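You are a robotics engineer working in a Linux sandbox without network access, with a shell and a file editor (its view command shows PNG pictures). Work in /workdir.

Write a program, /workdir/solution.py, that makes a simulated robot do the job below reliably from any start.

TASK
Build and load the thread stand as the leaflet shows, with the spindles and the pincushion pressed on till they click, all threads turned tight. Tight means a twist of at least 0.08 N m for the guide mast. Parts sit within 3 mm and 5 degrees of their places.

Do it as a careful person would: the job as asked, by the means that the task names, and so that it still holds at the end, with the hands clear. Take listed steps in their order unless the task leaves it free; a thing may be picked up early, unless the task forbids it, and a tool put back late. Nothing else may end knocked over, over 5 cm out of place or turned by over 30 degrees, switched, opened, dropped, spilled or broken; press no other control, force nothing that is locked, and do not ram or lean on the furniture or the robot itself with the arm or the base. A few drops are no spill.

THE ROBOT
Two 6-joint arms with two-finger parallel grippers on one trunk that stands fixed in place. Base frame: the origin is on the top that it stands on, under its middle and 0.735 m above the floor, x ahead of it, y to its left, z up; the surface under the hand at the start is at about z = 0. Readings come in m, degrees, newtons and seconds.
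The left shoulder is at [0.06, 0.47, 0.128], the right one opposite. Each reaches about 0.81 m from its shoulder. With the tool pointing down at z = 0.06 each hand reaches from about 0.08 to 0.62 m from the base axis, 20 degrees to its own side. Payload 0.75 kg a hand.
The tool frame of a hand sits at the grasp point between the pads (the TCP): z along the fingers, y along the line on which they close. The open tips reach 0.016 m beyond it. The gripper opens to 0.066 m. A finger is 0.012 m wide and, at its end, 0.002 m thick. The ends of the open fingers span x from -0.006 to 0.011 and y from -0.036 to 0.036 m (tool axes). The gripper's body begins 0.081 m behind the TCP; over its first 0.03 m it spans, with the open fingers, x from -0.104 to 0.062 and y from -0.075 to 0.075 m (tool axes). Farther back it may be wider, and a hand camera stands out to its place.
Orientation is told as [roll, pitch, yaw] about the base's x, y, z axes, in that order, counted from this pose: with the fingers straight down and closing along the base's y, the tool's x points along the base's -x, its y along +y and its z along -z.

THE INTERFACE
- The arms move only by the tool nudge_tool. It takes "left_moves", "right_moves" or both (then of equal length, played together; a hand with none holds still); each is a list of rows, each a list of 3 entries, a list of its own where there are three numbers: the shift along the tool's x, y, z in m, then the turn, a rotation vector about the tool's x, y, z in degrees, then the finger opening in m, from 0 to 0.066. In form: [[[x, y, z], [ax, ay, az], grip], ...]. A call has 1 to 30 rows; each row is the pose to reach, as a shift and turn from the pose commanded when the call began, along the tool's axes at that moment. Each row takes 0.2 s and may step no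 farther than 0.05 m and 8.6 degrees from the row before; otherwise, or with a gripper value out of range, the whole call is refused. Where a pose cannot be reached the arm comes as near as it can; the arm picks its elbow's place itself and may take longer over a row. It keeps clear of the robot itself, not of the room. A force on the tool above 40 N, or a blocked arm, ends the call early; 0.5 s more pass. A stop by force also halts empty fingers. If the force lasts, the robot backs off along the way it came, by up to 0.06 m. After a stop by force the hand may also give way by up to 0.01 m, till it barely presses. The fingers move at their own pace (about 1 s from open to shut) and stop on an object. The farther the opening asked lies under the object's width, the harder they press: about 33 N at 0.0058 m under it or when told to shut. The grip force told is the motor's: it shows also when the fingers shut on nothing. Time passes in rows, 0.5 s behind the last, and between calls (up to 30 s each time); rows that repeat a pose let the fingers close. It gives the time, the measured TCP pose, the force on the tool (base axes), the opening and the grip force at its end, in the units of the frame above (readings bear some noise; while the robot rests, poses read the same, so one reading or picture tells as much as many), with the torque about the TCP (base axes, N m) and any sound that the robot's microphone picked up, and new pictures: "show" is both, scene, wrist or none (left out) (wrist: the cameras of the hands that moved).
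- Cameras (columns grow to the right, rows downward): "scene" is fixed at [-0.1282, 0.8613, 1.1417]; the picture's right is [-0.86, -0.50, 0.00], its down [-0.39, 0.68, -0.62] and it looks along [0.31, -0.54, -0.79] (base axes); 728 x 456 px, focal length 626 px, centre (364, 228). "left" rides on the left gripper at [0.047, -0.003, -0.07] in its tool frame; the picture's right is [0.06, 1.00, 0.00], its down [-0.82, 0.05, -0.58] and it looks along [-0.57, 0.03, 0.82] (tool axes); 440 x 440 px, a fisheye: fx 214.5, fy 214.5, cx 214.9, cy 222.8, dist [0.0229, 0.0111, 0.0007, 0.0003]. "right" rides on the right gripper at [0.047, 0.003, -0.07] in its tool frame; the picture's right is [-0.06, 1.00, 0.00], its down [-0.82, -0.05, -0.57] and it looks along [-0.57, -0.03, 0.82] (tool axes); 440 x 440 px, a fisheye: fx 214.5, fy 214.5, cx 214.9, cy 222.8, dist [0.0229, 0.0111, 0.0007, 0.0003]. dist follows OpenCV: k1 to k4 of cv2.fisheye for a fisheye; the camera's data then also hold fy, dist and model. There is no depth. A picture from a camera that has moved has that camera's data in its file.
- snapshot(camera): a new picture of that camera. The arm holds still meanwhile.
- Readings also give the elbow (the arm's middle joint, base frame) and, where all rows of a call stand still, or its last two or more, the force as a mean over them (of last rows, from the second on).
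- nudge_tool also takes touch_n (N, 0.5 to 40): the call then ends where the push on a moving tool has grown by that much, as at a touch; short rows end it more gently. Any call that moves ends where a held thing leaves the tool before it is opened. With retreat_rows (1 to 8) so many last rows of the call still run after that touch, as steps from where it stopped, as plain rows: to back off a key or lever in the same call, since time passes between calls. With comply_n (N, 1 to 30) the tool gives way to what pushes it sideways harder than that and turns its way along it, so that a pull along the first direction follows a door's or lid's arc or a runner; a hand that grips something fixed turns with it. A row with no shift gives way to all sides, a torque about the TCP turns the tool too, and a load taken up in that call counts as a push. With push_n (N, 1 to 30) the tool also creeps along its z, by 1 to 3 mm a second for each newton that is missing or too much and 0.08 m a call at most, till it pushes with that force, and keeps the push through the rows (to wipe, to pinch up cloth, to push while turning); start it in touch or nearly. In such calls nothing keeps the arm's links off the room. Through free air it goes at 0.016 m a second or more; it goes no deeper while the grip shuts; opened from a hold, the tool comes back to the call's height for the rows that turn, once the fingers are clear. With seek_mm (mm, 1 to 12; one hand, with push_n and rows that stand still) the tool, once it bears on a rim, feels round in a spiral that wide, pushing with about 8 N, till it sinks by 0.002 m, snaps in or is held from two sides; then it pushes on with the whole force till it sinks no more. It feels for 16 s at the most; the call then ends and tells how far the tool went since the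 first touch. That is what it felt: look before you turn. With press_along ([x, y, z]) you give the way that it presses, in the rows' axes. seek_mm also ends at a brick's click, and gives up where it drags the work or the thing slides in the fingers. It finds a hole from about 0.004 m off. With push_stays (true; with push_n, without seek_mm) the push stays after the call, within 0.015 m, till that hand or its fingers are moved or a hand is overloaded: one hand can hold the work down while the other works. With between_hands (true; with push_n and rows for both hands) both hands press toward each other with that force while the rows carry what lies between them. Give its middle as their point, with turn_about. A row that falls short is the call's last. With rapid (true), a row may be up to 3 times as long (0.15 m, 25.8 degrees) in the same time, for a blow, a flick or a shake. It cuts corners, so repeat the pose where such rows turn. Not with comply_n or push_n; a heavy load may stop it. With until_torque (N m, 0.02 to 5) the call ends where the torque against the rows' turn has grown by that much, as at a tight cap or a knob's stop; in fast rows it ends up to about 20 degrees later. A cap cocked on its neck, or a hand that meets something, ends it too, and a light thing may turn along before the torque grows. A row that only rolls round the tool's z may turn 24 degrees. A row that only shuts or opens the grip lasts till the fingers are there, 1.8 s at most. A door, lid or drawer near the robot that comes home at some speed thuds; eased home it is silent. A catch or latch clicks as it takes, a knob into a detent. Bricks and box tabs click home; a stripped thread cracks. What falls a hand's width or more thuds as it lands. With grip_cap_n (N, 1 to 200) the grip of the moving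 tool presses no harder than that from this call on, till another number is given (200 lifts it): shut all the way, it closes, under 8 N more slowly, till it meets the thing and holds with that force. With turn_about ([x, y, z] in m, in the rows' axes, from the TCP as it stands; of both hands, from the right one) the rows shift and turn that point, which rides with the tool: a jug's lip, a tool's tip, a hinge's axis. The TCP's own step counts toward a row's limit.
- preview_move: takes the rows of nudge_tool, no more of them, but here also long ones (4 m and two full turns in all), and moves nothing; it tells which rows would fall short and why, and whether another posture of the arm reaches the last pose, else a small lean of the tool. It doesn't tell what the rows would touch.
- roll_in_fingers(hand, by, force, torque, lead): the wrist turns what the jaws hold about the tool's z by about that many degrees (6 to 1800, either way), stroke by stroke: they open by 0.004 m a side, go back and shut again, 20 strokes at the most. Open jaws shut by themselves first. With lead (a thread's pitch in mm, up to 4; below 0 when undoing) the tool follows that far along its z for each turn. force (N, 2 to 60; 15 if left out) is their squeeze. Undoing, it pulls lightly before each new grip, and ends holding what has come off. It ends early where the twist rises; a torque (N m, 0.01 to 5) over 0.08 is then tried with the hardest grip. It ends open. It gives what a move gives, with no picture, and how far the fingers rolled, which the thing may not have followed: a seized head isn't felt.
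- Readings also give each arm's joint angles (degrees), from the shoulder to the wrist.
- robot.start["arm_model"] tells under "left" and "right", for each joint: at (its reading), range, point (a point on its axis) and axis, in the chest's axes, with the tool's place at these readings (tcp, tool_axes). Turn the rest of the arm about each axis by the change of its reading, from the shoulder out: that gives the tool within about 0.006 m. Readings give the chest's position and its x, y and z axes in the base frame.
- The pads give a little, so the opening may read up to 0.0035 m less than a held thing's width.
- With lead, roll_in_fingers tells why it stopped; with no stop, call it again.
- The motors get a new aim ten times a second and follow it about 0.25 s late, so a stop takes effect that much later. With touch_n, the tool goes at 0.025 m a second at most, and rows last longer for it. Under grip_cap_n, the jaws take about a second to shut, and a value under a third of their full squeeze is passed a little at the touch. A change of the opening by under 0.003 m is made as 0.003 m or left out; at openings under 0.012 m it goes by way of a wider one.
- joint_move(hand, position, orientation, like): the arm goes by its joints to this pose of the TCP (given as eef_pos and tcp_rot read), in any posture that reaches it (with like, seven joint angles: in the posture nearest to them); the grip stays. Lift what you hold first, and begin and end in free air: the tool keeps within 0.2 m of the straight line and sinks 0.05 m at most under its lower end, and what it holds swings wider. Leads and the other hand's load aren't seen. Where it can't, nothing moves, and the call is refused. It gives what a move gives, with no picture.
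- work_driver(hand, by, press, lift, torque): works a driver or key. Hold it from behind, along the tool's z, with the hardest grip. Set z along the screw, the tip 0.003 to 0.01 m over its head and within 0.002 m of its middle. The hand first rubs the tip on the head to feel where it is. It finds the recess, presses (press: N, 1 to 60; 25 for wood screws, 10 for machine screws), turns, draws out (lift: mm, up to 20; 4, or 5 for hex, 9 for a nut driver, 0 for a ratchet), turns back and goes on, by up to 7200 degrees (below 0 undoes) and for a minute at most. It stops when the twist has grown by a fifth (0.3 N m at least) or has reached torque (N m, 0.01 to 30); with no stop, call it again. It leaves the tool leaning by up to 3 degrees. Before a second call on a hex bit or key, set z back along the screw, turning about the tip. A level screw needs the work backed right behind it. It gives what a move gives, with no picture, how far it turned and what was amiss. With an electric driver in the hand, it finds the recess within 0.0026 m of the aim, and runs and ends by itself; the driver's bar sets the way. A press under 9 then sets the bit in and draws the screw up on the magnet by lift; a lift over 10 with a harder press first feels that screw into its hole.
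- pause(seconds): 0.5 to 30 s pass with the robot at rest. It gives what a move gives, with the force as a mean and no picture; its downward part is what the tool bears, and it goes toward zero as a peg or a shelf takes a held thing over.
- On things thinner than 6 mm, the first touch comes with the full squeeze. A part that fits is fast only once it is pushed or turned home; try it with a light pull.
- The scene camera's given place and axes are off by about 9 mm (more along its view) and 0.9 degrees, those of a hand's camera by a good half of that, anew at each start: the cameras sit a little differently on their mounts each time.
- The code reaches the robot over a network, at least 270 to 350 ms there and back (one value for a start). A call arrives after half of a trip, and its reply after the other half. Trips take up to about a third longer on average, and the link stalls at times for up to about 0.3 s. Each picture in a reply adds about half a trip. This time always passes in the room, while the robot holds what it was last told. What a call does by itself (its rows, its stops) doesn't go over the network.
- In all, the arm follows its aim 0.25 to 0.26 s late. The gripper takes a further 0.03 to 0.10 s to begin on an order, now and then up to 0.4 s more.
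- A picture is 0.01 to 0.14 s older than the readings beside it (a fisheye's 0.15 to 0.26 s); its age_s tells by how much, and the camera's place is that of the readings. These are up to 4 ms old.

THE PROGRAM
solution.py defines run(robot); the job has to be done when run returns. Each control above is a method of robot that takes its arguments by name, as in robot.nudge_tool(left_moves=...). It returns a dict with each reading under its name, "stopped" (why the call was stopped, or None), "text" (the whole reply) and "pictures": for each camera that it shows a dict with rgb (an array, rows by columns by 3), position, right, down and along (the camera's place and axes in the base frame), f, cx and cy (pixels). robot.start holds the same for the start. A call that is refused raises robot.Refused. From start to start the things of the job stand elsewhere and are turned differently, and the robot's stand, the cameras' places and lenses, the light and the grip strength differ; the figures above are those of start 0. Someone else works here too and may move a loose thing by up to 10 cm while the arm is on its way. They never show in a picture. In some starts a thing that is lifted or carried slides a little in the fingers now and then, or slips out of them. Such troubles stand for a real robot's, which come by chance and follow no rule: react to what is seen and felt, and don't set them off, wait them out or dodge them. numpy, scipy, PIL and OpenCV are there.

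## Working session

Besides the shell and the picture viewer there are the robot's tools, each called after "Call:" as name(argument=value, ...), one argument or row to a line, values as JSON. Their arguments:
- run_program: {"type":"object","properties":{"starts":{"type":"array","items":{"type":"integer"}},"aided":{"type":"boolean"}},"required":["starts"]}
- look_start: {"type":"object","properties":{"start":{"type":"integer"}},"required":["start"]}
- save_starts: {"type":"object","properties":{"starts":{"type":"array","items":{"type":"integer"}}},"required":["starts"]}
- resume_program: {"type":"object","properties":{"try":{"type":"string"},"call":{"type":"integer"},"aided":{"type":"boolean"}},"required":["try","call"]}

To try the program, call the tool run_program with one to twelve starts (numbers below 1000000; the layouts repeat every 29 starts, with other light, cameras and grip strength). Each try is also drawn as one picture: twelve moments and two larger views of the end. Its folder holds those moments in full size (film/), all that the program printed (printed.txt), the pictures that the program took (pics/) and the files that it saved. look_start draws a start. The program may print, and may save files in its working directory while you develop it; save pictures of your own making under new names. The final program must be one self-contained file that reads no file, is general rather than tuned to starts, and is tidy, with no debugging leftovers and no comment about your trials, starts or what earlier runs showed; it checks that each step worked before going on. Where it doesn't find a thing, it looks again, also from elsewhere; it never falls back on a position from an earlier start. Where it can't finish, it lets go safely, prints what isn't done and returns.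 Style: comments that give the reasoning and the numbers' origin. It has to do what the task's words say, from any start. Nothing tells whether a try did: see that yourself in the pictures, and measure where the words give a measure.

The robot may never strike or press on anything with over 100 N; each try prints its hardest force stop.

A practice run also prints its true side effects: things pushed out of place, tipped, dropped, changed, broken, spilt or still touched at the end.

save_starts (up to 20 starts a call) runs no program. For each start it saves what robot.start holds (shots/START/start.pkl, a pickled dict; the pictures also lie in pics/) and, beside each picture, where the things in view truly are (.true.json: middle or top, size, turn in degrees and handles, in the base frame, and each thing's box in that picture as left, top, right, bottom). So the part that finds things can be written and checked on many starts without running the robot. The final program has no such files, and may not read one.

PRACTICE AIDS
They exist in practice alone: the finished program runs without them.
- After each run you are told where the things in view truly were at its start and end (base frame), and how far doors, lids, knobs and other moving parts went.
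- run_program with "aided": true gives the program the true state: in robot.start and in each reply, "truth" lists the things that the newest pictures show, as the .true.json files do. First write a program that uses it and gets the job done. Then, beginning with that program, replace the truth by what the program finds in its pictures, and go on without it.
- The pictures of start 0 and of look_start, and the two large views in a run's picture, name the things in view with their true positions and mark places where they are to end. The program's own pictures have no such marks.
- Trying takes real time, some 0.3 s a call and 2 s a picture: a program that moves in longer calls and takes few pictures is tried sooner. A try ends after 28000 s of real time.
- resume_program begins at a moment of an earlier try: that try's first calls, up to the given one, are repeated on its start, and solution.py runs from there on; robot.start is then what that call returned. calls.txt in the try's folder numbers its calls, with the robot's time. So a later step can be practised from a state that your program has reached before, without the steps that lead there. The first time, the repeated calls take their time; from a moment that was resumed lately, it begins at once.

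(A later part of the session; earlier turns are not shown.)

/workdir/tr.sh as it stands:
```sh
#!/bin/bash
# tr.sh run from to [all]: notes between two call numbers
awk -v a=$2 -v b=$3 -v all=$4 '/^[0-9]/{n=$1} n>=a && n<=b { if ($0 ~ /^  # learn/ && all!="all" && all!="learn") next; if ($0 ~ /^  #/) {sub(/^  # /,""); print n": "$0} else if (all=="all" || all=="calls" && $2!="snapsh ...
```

```bash
cd /workdir; cat src/p6_finding.py; cat src/p3_calibration.py
```

```text
# ----------------------------------------------------------------------------
# Finding things. Where the pictures, laid out on a level plane, agree on a
# part's colour, its outline is tried in each way in which it can lie.
# ----------------------------------------------------------------------------
CELL = 0.0025
TABLE = np.stack(np.meshgrid(np.arange(0.05, 0.8, CELL), np.arange(-0.6, 0.65, CELL), indexing="ij"), -1)


def from_above(views, height, feature):
    """The mean of feature(view), a picture, over the views, as laid out on a level plane.
    A view counts the more, the nearer it is. Gives also the sum of the weights."""
    points = np.dstack([TABLE, np.full(TABLE.shape[:2], height)])
    total, weights = 0, 1e-3
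    for view in views:
        pixels = view.pixels(points).astype(np.float32)
        weight = view.shows(pixels) * (0.3 / np.linalg.norm(points - view.camera[:3, 3], axis=-1)) ** 2
        total = total + weight * cv2.remap(np.float32(feature(view)), pixels, None, cv2.INTER_LINEAR)
        weights = weights + weight
    return total / weights, weights


def best_rectangle(image, half, rim, yaws):
    """x, y and yaw of the rectangle in which the image stands out most from a rim round it."""
    size = int((norm(half) + 2 * rim) / CELL)
    grid = CELL * np.mgrid[-size:size + 1, -size:size + 1].transpose(1, 2, 0)
    found = []
    for yaw in yaws:
        beyond = (abs(grid @ about_z(yaw)[:2, :2]) - half).max(-1)
        inner, outer = (-rim < beyond) & (beyond < 0), (0 < beyond) & (beyond < rim)
        score = cv2.filter2D(image, -1, inner / inner.sum() - outer / outer.sum(),
                             borderType=cv2.BORDER_REPLICATE)
        found.append((score.max(), *TABLE.reshape(-1, 2)[score.argmax()], yaw))
    return np.array(max(found)[1:])


def logarithm(view):
    return np.log(cv2.GaussianBlur(np.float32(view.rgb), (0, 0), 0.7) + 6)


def darkness(view):
    level = logarithm(view).mean(2)
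    return np.clip(np.percentile(level[view.free > 0], 90) - level, 0, 0.6)


def plate_tint(view):
    tint = logarithm(view) @ [-1, 0.5, 0.5]
    return np.clip(tint - np.median(tint[view.free > 0]), -0.05, 0.25)


def likeness(rgb, colour):
    """From 0 to 1 for each white-balanced pixel: how much it is of this colour."""
    red, green, blue = np.moveaxis(rgb, -1, 0)
    tone = (red - green + 1j * (blue - (red + green) / 2)) / ((red + green + blue) / 3 + 8) / colour.tone
    return np.clip(abs(tone) / 0.3 - 1, 0, 1) * np.exp(-0.5 * (np.angle(tone) / colour.spread) ** 2)


def spots(view, size, operation):
    """How much darker (black hat) or brighter (top hat) than round about the things are that
    are narrower than size px in every direction; edges and stripes don't count."""
    level, line = logarithm(view).min(2), np.eye(size, dtype=np.uint8)
    lines = np.ones((1, size), np.uint8), np.ones((size, 1), np.uint8), line, line[::-1].copy()
    return np.min([cv2.morphologyEx(level, operation, line) for line in lines], 0)


def evidence(kind, view):
    if kind.colours:
        rgb = cv2.GaussianBlur(np.float32(view.rgb / view.white), (0, 0), 0.8)
        return np.max([likeness(rgb, colour) for colour in kind.colours], 0)
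    # A white holder is bright on the mat; on the white table, only its dark bore gives it away.
    amid_white = cv2.erode(darkness(view), np.ones((13, 13))) < 0.3
    bore = cv2.dilate(spots(view, 13, cv2.MORPH_BLACKHAT) * amid_white, np.ones((5, 5)))
    return 3 * (np.clip(bore - 0.1, 0, 0.3) + np.clip(spots(view, 35, cv2.MORPH_TOPHAT) - 0.3, 0, 0.1))


def masked(view, things):
    """A copy of the view without what these things cover."""
    view = copy.copy(view)
    view.free = view.free.copy()
    for thing in things:
        view.cover(thing.points)
    return view


def views_of(point, views, things, count=4):
    """The nearest views that show a point, without what stands before it."""
    found = []
    for view in sorted(views, key=lambda view: norm(view.camera[:3, 3] - point)):
        eye = view.camera[:3, 3]
        if len(found) < count and view.shows(view.pixels(point)):
            ray = np.linspace(point, eye, 40)[1:]
            found.append(masked(view, [thing for thing in things if thing.kind not in (PLATE, EASEL)
                                       and 0 < thing.distance(ray).argmin() and thing.distance(ray).min() < 0.15]))
    return found


def colour_match(kind, views, where):
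    """How well the side of a part that faces the cameras shows its colours, from 0 to 1.
    Of two colours, the second begins 10.5 mm above the foot, as on the pincushion."""
    matches = []
    for view in views:
        toward = unit(apply(inverse(where), view.camera[:3, 3]) - kind.middle)
        probes = kind.skin[:, None] + np.linspace(0.003, 2 * kind.radius, 8)[:, None] * toward
        points = kind.skin[kind.distance(probes).min(1) > 0.001]
        pixels = view.pixels(apply(where, points - 0.15 * (points - kind.middle)))
        rgb = view.colours(pixels) / view.white
        matches.append(np.where(points[:, 2] < 0.0105, likeness(rgb, kind.colours[0]),
                                likeness(rgb, kind.colours[-1]))[view.shows(pixels)])
    return np.concatenate(matches).sum() / (sum(map(len, matches)) + 1)


def fit_pose(kind, views, where, shift, rise, tilt, spin=0.0):
    """The part's pose near a guess that is so uncertain, and its merit from 0 to 1: the
    share of its edges that is found, lessened if its colour is missing."""
    if not views:
        return where, 0.0
    spread, middle = np.r_[shift, shift, rise, tilt, tilt, spin], apply(where, kind.middle)
    cameras = [inverse(view.camera) for view in views]

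    def part_at(z):
        step = spread * z[:6]
        return pose(middle + step[:3], where[:3, :3] @ turn(step[3:])) @ pose(-kind.middle)

    def place(z):
        # Each picture may be off by about a pixel against the others.
        part, slips = part_at(z), 0.2 * DEG * z[6:].reshape(-1, 2)
        return [pose(rotation=turn([*slip, 0])) @ camera @ part for slip, camera in zip(slips, cameras)]

    fit = fit_outlines([(view, kind.outline) for view in views], place, 6 + 2 * len(views))
    # A few edge points, or a pose far from the guess, prove little.
    merit = fit.found.sum() / (fit.seen.sum() + 12) - 0.01 * max(0, fit.z[:6] @ fit.z[:6] - 8)
    if kind.colours:
        match = colour_match(kind, views, part_at(fit.z))
        if DEBUG: DEBUG(kind.name, 'tilt %.0f edges %.2f colour %.2f' % (angle_between(part_at(fit.z)[:3, 2], UP) / DEG, merit, match))
        merit *= min(1.0, 0.3 + match)
    return part_at(fit.z), merit


def easel_pose(views, mat):
    """The easel stands 0.03 m behind the mat and leans back by 30 degrees. The dark panel
    of its leaflet lies 0.05 m up the slope and 0.1 m to the right of the middle."""
    slope = mat @ pose((0, MAT_HALF[1] + 0.029, -MAT_TOP), turn(-30 * DEG * EX))
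    along = np.arange(-0.15, 0.35, 0.004)
    points = apply(slope, np.stack(np.broadcast_arrays(along[:, None], 0, np.linspace(0.03, 0.07, 5)), -1))
    total, count = 0, 0.3
    for view in views:
        pixels = view.pixels(points).astype(np.float32)
        total = total + view.shows(pixels) * cv2.remap(darkness(view), pixels, None, cv2.INTER_LINEAR)
        count = count + view.shows(pixels)
    panel = along[gaussian_filter1d((total / count).mean(1), 10).argmax()]
    return slope @ pose((panel - 0.1, 0, 0))


SURE = 0.45  # a merit that wrong places stay well under
DEBUG = None


class Scene:
    """What is known to be on the table, apart from what the hands hold."""

    def __init__(self, calibration):
        self.calibration = calibration
        self.plate = Thing(PLATE, None)
        self.things = [Thing(POST, np.eye(4))] + [Thing(FOOT, pose(shoulder * [1, 1, 0])) for shoulder in SHOULDER.values()]

    @property
    def mat(self):
        return self.calibration.frame("mat")

    def all(self, kind):
        return [thing for thing in self.things if thing.kind is kind]

    def loose(self, kind):
        return [thing for thing in self.all(kind) if thing.carrier is not self.plate]

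    def without(self, *left_out):
        return [thing for thing in self.things if thing not in left_out]

    def forget(self, thing):
        self.things = [other for other in self.things if thing not in (other, other.carrier)]

    def update(self):
        """Move the plate to where the filter has it, and all things along with their carriers."""
        self.plate.pose = self.calibration.frame("plate")
        for thing in self.things:
            if thing.carrier is not None:
                thing.pose = thing.carrier.pose @ thing.seat

    def ground(self, points):
        """The height of the mat, or of the bare table, under points."""
        return MAT_TOP * (abs(apply(inverse(self.mat), points)[..., :2]) < MAT_HALF).all(-1)

    def on_table(self, points):
        """How far points are from the table's nearest edge."""
        return (TABLE_HALF - abs(apply(inverse(self.mat), points)[..., :2])).min(-1)

    def off_walls(self, points):
        """How far points are from the walls, which stand along the table's right and far edges."""
        return (TABLE_HALF - apply(inverse(self.mat), points)[..., :2]).min(-1)

    def levels(self, kind):
        """What a part can lie on: each a frame in its top face and its half sizes."""
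        blocks = [(thing.pose, thing.kind.solids[0].half) for thing in self.all(PLATE) + self.all(RACK) if kind is not RACK]
        return [(self.mat, MAT_HALF)] + [(shifted(where, 2 * half[2] * UP), half[:2]) for where, half in blocks]

    def rested(self, kind, xy, rotation):
        """The pose of a part so turned, with its middle over xy, let down till it touches."""
        where = pose((*xy, 0), rotation) @ pose(-kind.middle)
        points = apply(where, kind.points)
        floor = np.max([top[2, 3] * (abs(apply(inverse(top), points)[:, :2]) < half).all(1)
                        for top, half in self.levels(kind)], 0)
        return shifted(where, (floor - points[:, 2]).max() * UP)

    def lying(self, kind, xy, yaw=0.0):
        """The ways in which a part can lie at a place, the likeliest first: each a pose, how
        uncertain its tilt is, and a handicap for the freedom that this gives the fit."""
        flat = self.rested(kind, xy, about_z(yaw))
        yield flat, 0.5 * DEG, 0.0
        for (top, half), axis in itertools.product(self.levels(kind), (0, 1)):
            local = apply(inverse(top) @ flat, kind.points)
            sign = np.sign(local[:, axis].mean())
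            beyond = sign * local[:, axis] - half[axis]
            if beyond.min() < 0.005 and beyond.mean() > -0.006 and abs(local[:, 1 - axis]).min() < half[1 - axis]:
                # With its middle past an edge, it tips over that edge till its far side lands.
                for reach in beyond.max() + np.array([-0.003, 0.003]):
                    slope = np.arcsin(min(0.7, MAT_TOP / max(reach, MM)))
                    tipped = turn(slope * sign * np.cross(UP, top[:3, axis])) @ about_z(yaw)
                    yield self.rested(kind, xy, tipped), 0.2 * slope + DEG, 0.03
        for tilt in kind.rests:
            for heading in np.arange(0, 2 * np.pi, np.pi / 6) if tilt < 3 else [0]:
                yield self.rested(kind, xy, about_z(heading) @ about_y(tilt)), (9 if tilt < 3 else 2) * DEG, 0.06

    def identify(self, kind, views, xy, shift, yaw=0.0, last=None):
        """The best of the ways in which a part can lie near xy, or lay when last seen: (merit, pose)."""
        best, spin = (-1.0, None), 0 if kind.round else 2 * DEG
        guesses = list(self.lying(kind, xy, yaw))
        if last is not None and angle_between(last[:3, 2], UP) > 2 * DEG:
            guesses.insert(0, (self.rested(kind, xy, last[:3, :3]), 2 * DEG, 0.01))
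        for guess, tilt, handicap in guesses:
            if best[0] < 0.85 - 2 * handicap:
                where, merit = fit_pose(kind, views, guess, shift, 0.0007 + 0.02 * tilt, tilt, spin)
                if not handicap:  # it stands flat, which tells its height and tilt better than a picture
                    where = self.rested(kind, apply(where, kind.middle)[:2], about_z(yaw_of(where)))
                best = max(best, (merit - handicap, where), key=lambda entry: entry[0])
        return best

    def find(self, kind, views, count=1):
        """The best few places, as (merit, pose), for parts of a kind that are not known yet."""
        height = 0.034 if kind is HOLDER else MAT_TOP + kind.middle[2]
        known = [thing for thing in self.things if thing.kind not in (PLATE, POST, FOOT)]
        votes, weights = from_above([masked(view, known) for view in views], height,
                                    lambda view: evidence(kind, view))
        votes *= weights / (weights + 0.3)
        if not kind.round:
            *xy, yaw = best_rectangle(votes, kind.solids[0].half[:2], 0.02, DEG * np.arange(0, 180, 3))
            return [self.identify(kind, views_of(np.r_[xy, height], views, known), xy, 0.005, yaw)]
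        inner, outer = (cv2.GaussianBlur(votes, (0, 0), part * kind.radius / CELL) for part in (0.28, 1.0))
        points = np.dstack([TABLE, np.full(votes.shape, 0.04)])
        votes = (inner - outer) * (self.on_table(points) > 0.025)
        for thing in self.things:
            votes[thing.distance(points) < 0.2 * kind.radius] = 0
        found = []
        while len(found) < count + 3 and sum(merit > SURE for merit, _ in found) < count and votes.max() > 0.1:
            xy = TABLE.reshape(-1, 2)[votes.argmax()]
            merit, where = self.identify(kind, views_of(np.r_[xy, height], views, known, 3), xy, 0.3 * kind.radius)
            if DEBUG: DEBUG('==', kind.name, xy / MM, votes.max(), merit)
            votes[np.linalg.norm(TABLE - xy, axis=-1) < 1.7 * kind.radius] = 0
            if all(norm(apply(where, kind.middle) - apply(other, kind.middle)) > 0.02 for _, other in found):
                found.append((merit, where))
        return sorted(found, key=lambda entry: -entry[0])[:count]

    def find_plate(self, views):
        """Start the filter's plate afresh from its tint; the wooden peg tells its ends apart."""
        x, y, yaw = best_rectangle(from_above(views, MAT_TOP + PLATE_TOP, plate_tint)[0],
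                                   PLATE_HALF, 0.02, DEG * np.arange(0, 180, 4))
        warmth = from_above(views, MAT_TOP + PLATE_TOP + 0.005, lambda view: evidence(CUSHION, view))[0]
        pegs = [apply(flat_pose(x, y, yaw + half_turn), PEG)[:2] for half_turn in (0, np.pi)]
        yaw += np.pi * np.argmax([warmth[np.linalg.norm(TABLE - peg, axis=-1) < 0.012].max(initial=0) for peg in pegs])
        self.calibration.doubt("plate", 0.006, 0.04, (x, y, wrap(yaw)))
# ----------------------------------------------------------------------------
# Calibration: one Kalman filter for both arms' errors, the cameras' mounts, the
# mat and the stand's base plate. Every picture that shows them improves it.
# ----------------------------------------------------------------------------
# The mat and the plate, measured in rectified pictures. The plate's x runs along it
# toward the pincushion's peg, its y from the bobbin pins toward the masts' studs.
MAT_HALF = np.array([0.429, 0.169])
MAT_TOP = 0.009
TABLE_HALF = np.array([0.615, 0.39])  # the mat lies within 0.01 m of the middle of a top 0.01 m larger
PLATE_HALF = np.array([0.130, 0.065])
PLATE_TOP = 0.014
HOLES = [np.array([x, 0.0, PLATE_TOP]) for x in (-0.068, 0.0, 0.068)]
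HOLE_RADIUS = 0.004
PINS = [np.array([x, -0.0465, PLATE_TOP]) for x in (-0.068, 0.0, 0.068)]
STUDS = [np.array([x, 0.047, PLATE_TOP]) for x in (-0.110, 0.110)]
PEG = np.array([0.110, -0.043, PLATE_TOP])
STUD_SHAPE = Round([(2.8, 0), (2.8, 8), (2, 9)], (-1.5, 0.6, 0.6, 0), spacing=2)
PEG_SHAPE = Round([(4, 0), (4, 9)], (-0.8, 0.2, 0.5, 0), spacing=2)

# A finger's edges as its camera sees them (tool frame, y from the pad's face), triangulated
# from pictures at several openings; and a loose rim round all that the finger covers.
FINGER_EDGES = [((8.27, 2.27, 15), (15.27, 18.0, -20), (0, 1, 1), 14),
                ((8, 0.12, 15.84), (0, 0.12, 15.84), (0, -1, 0), 5),
                ((-2.1, 0.25, 14), (-21.6, 5.58, -40), (0, -1, 0), 16)]
FINGER_SHADOW = MM * np.array([[9.5, -1, 17], [-3, -1, 17], [-37, 8.5, -80], [-37, 120, -80],
                               [30, 120, -50], [26, 40, -38], [17, 19, -19], [9.5, 3, 17]])


def finger_outline(width):
    edges = [line_edge((MM * np.array(a) + width / 2 * EY) * [1, side, 1],
                       (MM * np.array(b) + width / 2 * EY) * [1, side, 1],
                       np.array(outward) * [1, side, 1], DARKER, count)
             for a, b, outward, count in FINGER_EDGES for side in (1, -1)]
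    return lambda eye: np.vstack(edges)


def mat_outline(eye):
    return slab_edges(eye, MAT_HALF, -MAT_TOP, 0, DARKER, DARKER, 0.015)


def plate_outline(eye):
    # The plate is told by its blue-green tint, which the shadow beside it lacks.
    edges = [slab_edges(eye, PLATE_HALF, 0, PLATE_TOP, (1.6, -0.65, -0.65, 0), (2, -1, -1, 0), 0.006)]
    edges += [ring_edge(hole, HOLE_RADIUS, DARKER, 10) for hole in HOLES]
    for place, shape in ((STUDS[0], STUD_SHAPE), (STUDS[1], STUD_SHAPE), (PEG, PEG_SHAPE)):
        edges.append(shape.outline(eye - place) + np.r_[place, np.zeros(10)])
    return np.vstack(edges)


class Calibration:
    # For each arm: six joint offsets, the shoulder's place, two link lengths, the camera's
    # mount. The spreads follow the task's figures (2 to 6 degrees at the tool; a camera some
    # 5 mm and 0.5 degrees off, more along its view).
    ARM_SPREAD = np.r_[DEG * np.array([1.3, 0.8, 0.8, 2.5, 2.0, 2.5]), [1.2 * MM] * 5,
                       MM * np.array([4, 4, 9]), [0.35 * DEG] * 3]
    ARM = {"left": slice(0, 17), "right": slice(17, 34)}
    FLAT = {"mat": slice(34, 37), "plate": slice(37, 40)}  # x, y, yaw
    # What no model explains of one reading: the encoders' steps and the gears' play.
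    JITTER = np.r_[[0.5 * MM] * 3, [0.12 * DEG] * 3]

    def __init__(self, start):
        self.state = np.zeros(40)
        self.covariance = np.diag(np.r_[self.ARM_SPREAD, self.ARM_SPREAD, [1e-6] * 6] ** 2)
        self.mount = {hand: inverse(tool_reading(start, hand)) @ camera_of(start["pictures"][hand])
                      for hand in SIDE}

    def tool(self, hand, joints, state=None):
        """Where the tool truly is when the joints read so."""
        errors = (self.state if state is None else state)[self.ARM[hand]]
        return shifted(forward(hand, joints + errors[:6], errors[9:11]), errors[6:9])

    def joints(self, hand, tool):
        """What the joints read when the tool truly is there."""
        errors = self.state[self.ARM[hand]]
        aim = shifted(tool, -errors[6:9])
        joints = joints_for(hand, aim)
        stretch = forward(hand, joints, errors[9:11])[:3, 3] - forward(hand, joints)[:3, 3]
        return joints_for(hand, shifted(aim, -stretch)) - errors[:6]

    def camera_in_tool(self, hand, state=None):
        errors = (self.state if state is None else state)[self.ARM[hand]]
        return self.mount[hand] @ from_twist(errors[11:])

    def frame(self, name, state=None):
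        return flat_pose(*(self.state if state is None else state)[self.FLAT[name]], MAT_TOP)

    def locate(self, view):
        """Give a view the poses that the readings and the calibration so far tell."""
        view.tool = self.tool(view.hand, view.joints) @ view.jitter
        view.camera = view.tool @ self.camera_in_tool(view.hand)
        view.uncover()
        view.cover_fingers()

    def doubt(self, name, shift, angle, guess=None):
        """Admit that the mat or the plate may have moved so far, or start from a new guess."""
        part = self.FLAT[name]
        if guess is not None:
            self.state[part] = guess
            self.covariance[part, :] = self.covariance[:, part] = 0
        self.covariance[part, part] += np.diag([shift, shift, angle]) ** 2

    def _absorb(self, fit, factor):
        size = len(self.state)
        self.state = self.state + factor @ fit.z[:size]
        self.covariance = factor @ np.linalg.inv(fit.weight)[:size, :size] @ factor.T

    def learn_mount(self, views):
        """Place a camera on its hand by where it sees the fingers."""
        factor = np.linalg.cholesky(self.covariance)
        for view in views:
            view.uncover()
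        fit = fit_outlines(
            [(view, finger_outline(view.width)) for view in views],
            lambda z: [inverse(self.camera_in_tool(views[0].hand, self.state + factor @ z))] * len(views),
            len(self.state))
        good = fit.found.sum() > 0.75 * fit.seen.sum()
        if good:
            self._absorb(fit, factor)
        for view in views:
            self.locate(view)
        return good

    def learn(self, view, names):
        """Refine the filter and the view's pose by the mat, the plate or both in it, unless
        the picture lacks most of their edges. Tells for each whether the picture shows it."""
        factor, size = np.linalg.cholesky(self.covariance), len(self.state)

        def place(z):
            state = self.state + factor @ z[:size]
            tool = self.tool(view.hand, view.joints, state) @ from_twist(self.JITTER * z[size:])
            world = inverse(tool @ self.camera_in_tool(view.hand, state))
            return [world @ self.frame(name, state) for name in names]

        outlines = {"mat": mat_outline, "plate": plate_outline}
        fit = fit_outlines([(view, outlines[name]) for name in names], place, size + 6)
        if DEBUG: DEBUG('learn', names, fit.found, fit.seen, '%.1f' % norm(fit.z))
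        if fit.found.sum() < 20 or (fit.found < 0.5 * fit.seen - 6).any() or norm(fit.z) > 7:
            return np.zeros(len(names), bool)
        view.jitter = from_twist(self.JITTER * fit.z[size:])
        self._absorb(fit, factor)
        self.locate(view)
        return fit.found > np.clip(0.7 * fit.seen, 11, 25)


def tool_reading(reply, hand):
    rotation = Rotation.from_euler("xyz", reply[hand + "_tcp_rot"], degrees=True).as_matrix()
    return pose(reply[hand + "_eef_pos"], rotation @ TOOL_DOWN)
```

```bash
cd /workdir; cat t50.py; ls runs/029_start4 | head -20; ls runs/029_start4/pics | head -8; ./tr.sh 029_start4 463 500 all | cut -c1-170 | grep -v learn | head -60
```

```text
import cv2,sys,glob,numpy as np
run=sys.argv[1]; x,y,w,h=map(int,sys.argv[2].split(',')); ims=[]
for n in sys.argv[4:]:
    f=glob.glob(f'runs/{run}/ov_{int(n):04d}_*')[0]; im=cv2.imread(f)[y:y+h,x:x+w].copy(); cv2.putText(im,n,(5,20),0,.6,(0,255,255),2); ims.append(im)
c=int(sys.argv[3])
while len(ims)%c: ims.append(ims[0]*0)
cv2.imwrite('v/m.png',np.vstack([np.hstack(ims[i:i+c]) for i in range(0,len(ims),c)]))
calls.txt
film
film.png
log.pkl
ov_0412_mast.jpg
ov_0414_mast.jpg
ov_0416_mast.jpg
ov_0420_mast.jpg
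ov_0435_mast.jpg
ov_0449_mast.jpg
ov_0467_mast.jpg
ov_0490_mast.jpg
ov_0503_mast.jpg
ov_0520_mast.jpg
ov_0531_mast.jpg
ov_0546_mast.jpg
ov_0562_mast.jpg
ov_0585_mast.jpg
ov_0598_mast.jpg
ov_0611_mast.jpg
461_left.json
461_left.png
463_left.json
463_left.png
465_left.json
465_left.png
469_left.json
469_left.png
463 {'left: 1} t840.8 [312.8 45.3 118.4] [1.5, -4.0, -58.2] F[2.0, -2.5, 2.2] T[0.15, 0.06, 0.04] w12.6 f32 
463: grid [-0.4 0.69] passed [-0.99 0.08] end [-0.07 1.53] sunk 4.3 True 16 F 2.2 foot [-0.17 0.01 -0.19]
464 {'left: 5} t842.7 [312. 45.4 133. ] [1.4, -3.8, -58.2] F[1.3, -1.4, -4.9] T[-0.14, -0.13, 0.01] w12.6 f32 
465 {'left: 2} t844.0 [312. 44.7 138.3] [1.4, -3.8, -58.2] F[-3.3, 4.9, -3.4] T[-0.17, -0.1, -0.01] w12.6 f33 
466 {'left: 5} t845.8 [311.3 44. 131. ] [1.4, -3.5, -58.1] F[-0.1, 1.4, 1.4] T[-0.02, 0.01, -0.01] w12.6 f33 
467 snapshot {'camera': 'left'} 
467: in hand mast [-0.2 0.1 -0.4 0.2 -1.9 -0. ] 0.55 0.68
468 {'left: 1} t849.2 [311. 44.4 130.3] [1.3, -3.4, -57.7] F[0.0, 0.6, 0.2] T[-0.13, -0.12, -0.03] w12.6 f33 
469 {'left: 1} t850.2 [311. 44.5 130.2] [1.3, -3.4, -57.7] F[1.4, -2.2, 1.6] T[0.05, 0.0, 0.02] w12.6 f33 
470 {'left: 1} t851.3 [310.7 44.6 129.4] [1.3, -3.3, -57.7] F[2.0, -3.8, 1.3] T[0.18, 0.1, 0.0] w12.6 f33 
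471 {'left: 1} t852.4 [310.5 45. 126.8] [1.4, -3.2, -57.7] F[2.6, -4.0, 2.3] T[0.19, 0.1, -0.03] w12.6 f33 
472 {'left: 1} t853.4 [310.6 44.7 126.5] [1.3, -3.3, -57.6] F[2.7, -2.3, 2.8] T[0.19, 0.14, -0.01] w12.6 f33 
473 {'left: 1} t854.5 [310.2 45.4 124.6] [1.3, -3.2, -57.6] F[2.1, -3.8, 1.9] T[0.18, 0.08, -0.01] w12.6 f33 
474 {'left: 1} t855.6 [310.3 45.2 124.5] [1.3, -3.3, -57.6] F[1.8, -2.6, 1.3] T[0.18, 0.16, 0.0] w12.6 f33 
475 {'left: 1} t856.7 [311.3 45.1 122.3] [1.6, -3.6, -57.6] F[3.2, -4.6, 1.5] T[0.15, 0.16, 0.04] w12.6 f32 
476 {'left: 1} t857.8 [310.9 44.9 122.2] [1.6, -3.6, -57.8] F[0.1, 2.8, -2.2] T[-0.12, -0.16, 0.01] w12.6 f33 
477 {'left: 1} t858.8 [310.6 45.3 122.1] [1.4, -3.4, -57.6] F[-3.1, 4.6, -3.5] T[-0.13, -0.23, -0.03] w12.6 f33 
478 {'left: 1} t860.0 [310.6 45.3 122.3] [1.3, -3.4, -57.6] F[-1.5, 3.7, -4.1] T[-0.15, -0.27, 0.02] w12.6 f33 
479 {'left: 1} t861.1 [310.6 45.4 121.7] [1.3, -3.4, -57.7] F[1.3, -1.0, -0.9] T[-0.2, -0.25, -0.01] w12.6 f33 
480 {'left: 1} t862.1 [310.4 45.8 121.8] [1.3, -3.3, -57.7] F[-1.1, 1.0, -2.2] T[-0.26, -0.12, 0.03] w12.6 f33 
481 {'left: 1} t863.2 [310.4 45.4 121.8] [1.3, -3.4, -57.7] F[3.1, -4.9, 1.8] T[0.18, 0.1, 0.01] w12.6 f33 
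482 {'left: 1} t864.4 [310.2 45.6 120. ] [1.3, -3.4, -57.7] F[2.3, -4.9, 1.8] T[0.2, 0.07, 0.01] w12.6 f33 
483 {'left: 1} t865.4 [310.1 45.7 119.9] [1.3, -3.4, -57.7] F[1.9, -3.0, -0.1] T[0.17, 0.05, -0.02] w12.6 f33 
484 {'left: 1} t866.5 [310.1 45.6 119.5] [1.3, -3.4, -57.7] F[2.4, -4.1, 1.5] T[0.23, 0.09, -0.02] w12.6 f33 
485 {'left: 1} t867.5 [310.1 45.4 119.2] [1.3, -3.4, -57.7] F[-0.2, 0.5, 0.7] T[0.16, 0.04, -0.01] w12.6 f34 
486 {'left: 1} t868.8 [310.1 45.4 119.1] [1.3, -3.4, -57.7] F[0.5, -1.0, 2.0] T[0.3, 0.11, 0.0] w12.6 f34 
486: grid [0.4 -0.69] passed [0.08 -0.82] end [0.11 -1.32] sunk 3.3 False 21 F 2.0 foot [-2.85 -0.17 -0.44]
487 {'left: 5} t870.6 [309.2 45.2 134.7] [1.2, -3.3, -57.7] F[0.5, -1.3, -5.0] T[-0.12, -0.13, -0.02] w12.6 f33 
488 {'left: 2} t872.0 [311.6 43.9 138.2] [1.5, -3.7, -58.2] F[-5.2, 8.2, -2.2] T[-0.11, -0.11, -0.03] w12.6 f33 
489 {'left: 5} t873.9 [311.7 44.7 130. ] [1.4, -3.5, -58.2] F[0.7, -0.6, 2.4] T[0.21, 0.08, -0.02] w12.6 f33 
490 snapshot {'camera': 'left'} 
490: in hand mast [-0.3 0.1 -0.2 -0. -2.4 0. ] 0.67 0.73
491 {'left: 1} t876.8 [311.1 44.1 128.4] [1.2, -3.3, -58.1] F[1.7, -2.9, 0.4] T[0.17, 0.03, 0.02] w12.6 f32 
492 {'left: 1} t877.8 [310.5 43.8 126.4] [1.0, -3.3, -58.1] F[3.1, -4.6, 1.7] T[0.16, 0.04, 0.03] w12.6 f33 
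493 {'left: 1} t879.0 [310.1 44.5 124.1] [1.0, -3.2, -58.1] F[3.3, -4.8, 2.2] T[0.21, 0.0, 0.02] w12.6 f33 
494 {'left: 1} t880.1 [308.8 43.9 123.9] [0.5, -3.2, -58.1] F[0.1, -0.9, -1.8] T[-0.12, -0.15, -0.02] w12.6 f32 
495 {'left: 1} t881.1 [308.1 44.3 124.9] [0.5, -3.0, -58.1] F[-3.3, 5.5, -3.3] T[-0.14, -0.16, 0.01] w12.6 f33 
496 {'left: 1} t882.2 [309.4 44.2 124.5] [0.8, -3.2, -58.2] F[2.3, -4.5, 1.9] T[0.15, 0.14, 0.04] w12.6 f34 
497 {'left: 1} t883.4 [309.4 44.3 124.4] [0.8, -3.2, -58.2] F[2.0, -4.3, 1.8] T[0.15, 0.18, 0.04] w12.6 f33 
498 {'left: 1} t884.4 [309.4 44.2 124.2] [0.8, -3.2, -58.2] F[2.4, -4.0, 1.6] T[0.13, 0.17, -0.01] w12.6 f33 
499 {'left: 1} t885.5 [309.7 44. 123.5] [0.8, -3.4, -58.2] F[3.9, -5.2, 4.4] T[0.34, 0.14, 0.01] w12.6 f33 
499: grid [0.4 0.69] passed [0.1 0.75] end [0.42 1.34] sunk -0.7 False 11 F 4.4 foot [-3.61 0.21 -0.28]
500 {'left: 5} t887.4 [309. 44.5 138.4] [0.8, -3.2, -58.2] F[1.0, -2.1, -4.2] T[-0.17, -0.14, -0.01] w12.6 f33 
```

```bash
cd /workdir; python3 t50.py 029_start4 220,0,440,880 4 449 467 546 562
```

```text
(no output)
```

View /workdir/v/m.png

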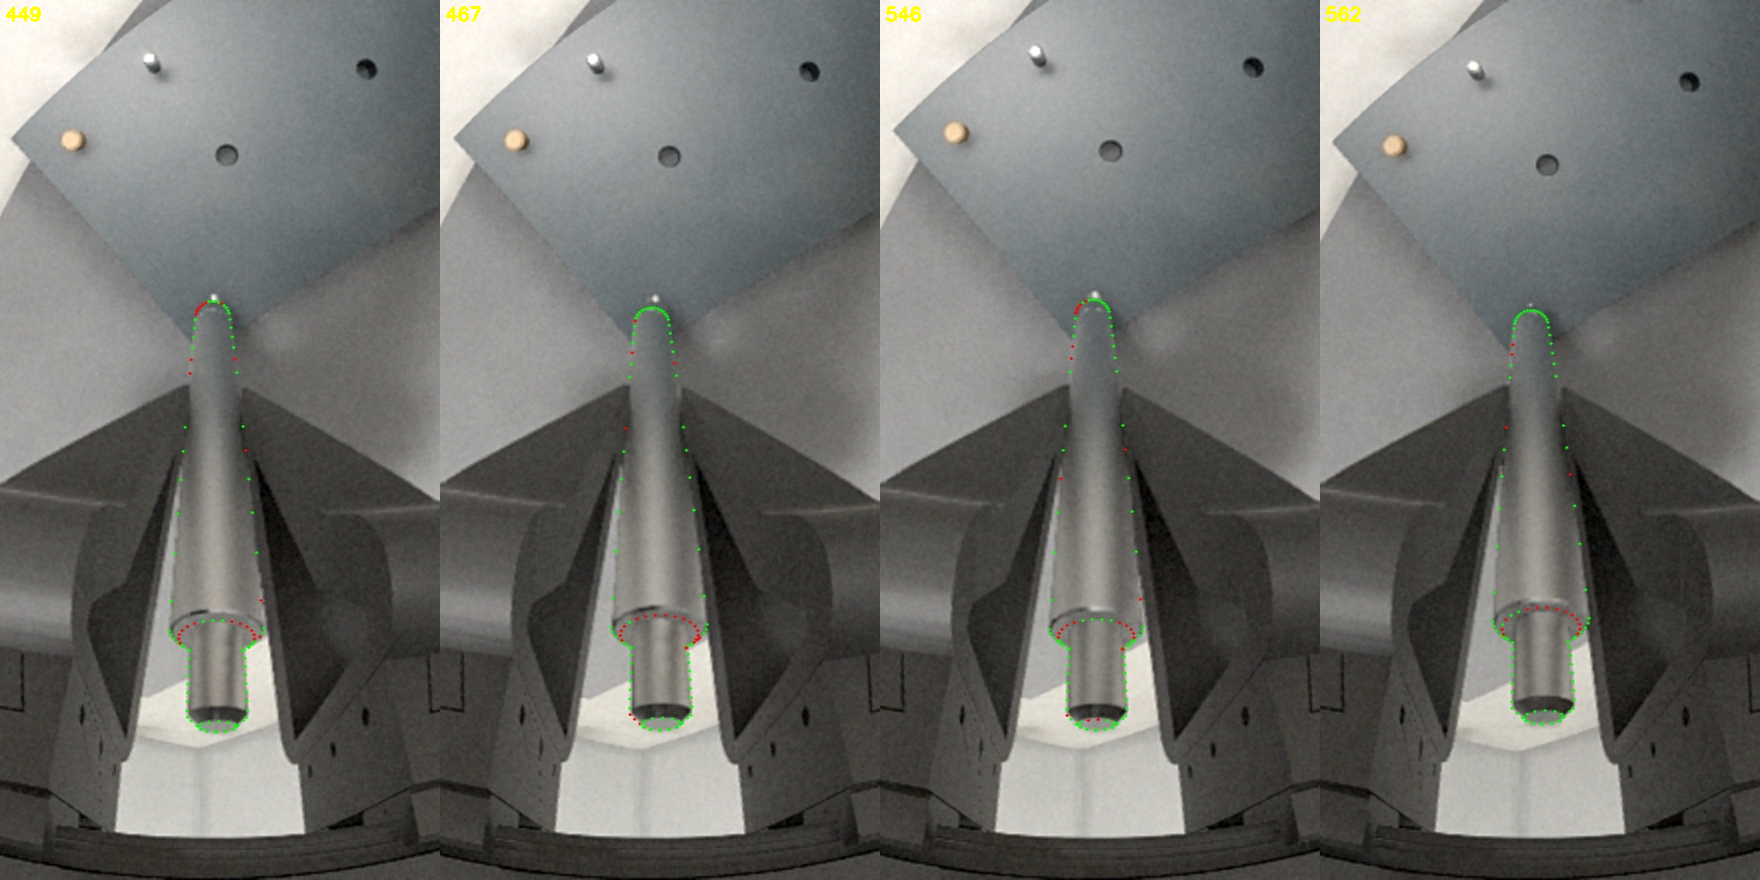

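```bash
cd /workdir; cp -r src bak/src_ctx10; cat ed.py
grep -h -E "peck|down|press|twists" runs/026_start3/trace.txt | grep -v "^[0-9]" | cut -c1-150 | grep -v "True\|mast aim" | head -30; grep -n -B8 "slipped out" runs/026_start3/trace.txt | cut -c1-200 | grep -v learn | head -20
```

```text
def sub(p,a,b,c=None):
    p='/workdir/src/'+[f for f in __import__('os').listdir('/workdir/src') if f.startswith(p+'_')][0]; s=open(p).read()
    if c is None: assert a in s,(p,a); s=s.replace(a,b)
    else: i=s.index(a); j=s.index(b,i) if b else len(s); s=s[:i]+c+s[j:]
    open(p,'w').write(s)
  # put down guide bar [-0.04  0.65 -0.06]
  # put down cone holder [-0.35  0.04  1.75]
  # down mast [-0.78  0.78 -4.21] [ 1.1 -2.   0.2]
  # twists [-0.26, -0.23, -0.15, -0.1]
  # down mast [ 0.47 -0.81 -6.47] [-2.9  3.2 -0.1]
  # twists [-0.24, -0.19, -0.11, -0.1]
  # peck pincushion aim [0. 0. 0.] before [ 0.52  0.07 -0.  ] at [-0.81  0.31 -0.  ] sunk -1.4 False [-1.2 -1.2  2.2] tool [-0.82 -0.02  0.29]
  # peck pincushion aim [-0.46 -0.09  0.  ] before [-0.62  0.92 -0.  ] at [-0.38  0.91  0.  ] sunk 5.4 False [0.8 0.8 2.3] tool [-0.62 -0.73  0.23]
  # press 8 0.1 [ 1.  -0.1  3. ] False
  # press 12 0.3 [1.1 4.6 8.1] False
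  # down pincushion [ 1.93  6.58 -1.47] [ 2.2  6.5 12.1]
  # peck spindle aim [-0.08 -0.56  0.  ] before [ 0.13 -0.8  -0.  ] at [ 0.11  0.18 -0.  ] sunk 6.5 False [0.6 0.1 3.4] tool [-0.08  0.2   0.  ]
  # press 8 0.3 [ 3.  -5.9 10.3] False
  # press 12 0.3 [ 1.5 -2.5 12.5] False
  # down spindle [ 0.4  -0.39 -0.92] [ 2.5 -4.  19.8]
  # peck spindle aim [0. 0. 0.] before [-0.12 -0.66  0.  ] at [-0.24 -0.38  0.  ] sunk 6.5 False [ 1.1 -0.5  2.6] tool [ 0.45 -0.06  0.  ]
  # press 8 0.0 [-0.9 -1.   5.4] False
  # down spindle [ 0.4  -0.32 -1.95] [ 2.8 -6.6  9.1]
553-  # pick spindle left [-0.72  0.09 -0.16] lean 0
554-335 nudge_tool {'left_moves': 1} t680.9 [472.1 374.8  63.6] [-4.2, 0.9, -5.9] F[2.1, -1.4, 5.4] T[0.1, 0.23, -0.02] w6.5 f32  
555-336 nudge_tool {'left_moves': 12} t684.2 [469.4 373.9 138.8] [-4.1, 1.2, -6.7] F[0.8, 0.0, -5.2] T[-0.05, -0.24, 0.03] w6.5 f32  
556-337 snapshot {'camera': 'left'}   
558-  # in hand spindle [ 1.1  0.   0.1  0.2 -0.5  0. ] 0.84 0.84
559-338 nudge_tool {'left_moves': 30} t693.1 [353.3 161.  181.4] [-0.2, -4.1, -130.4] F[-5.9, 4.9, -3.5] T[-0.2, -0.08, 0.02] w6.5 f32  
560-339 nudge_tool {'left_moves': 17} t698.2 [278.6 101.8 111.6] [1.5, -3.6, -177.2] F[-1.8, 0.3, -0.9] T[-0.19, -0.12, 0.01] w0.0 f25 STOP:stopped in row 17 (left hand): the held thing left the tool;
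561:  # TROUBLE the spindle slipped out of the left hand
```

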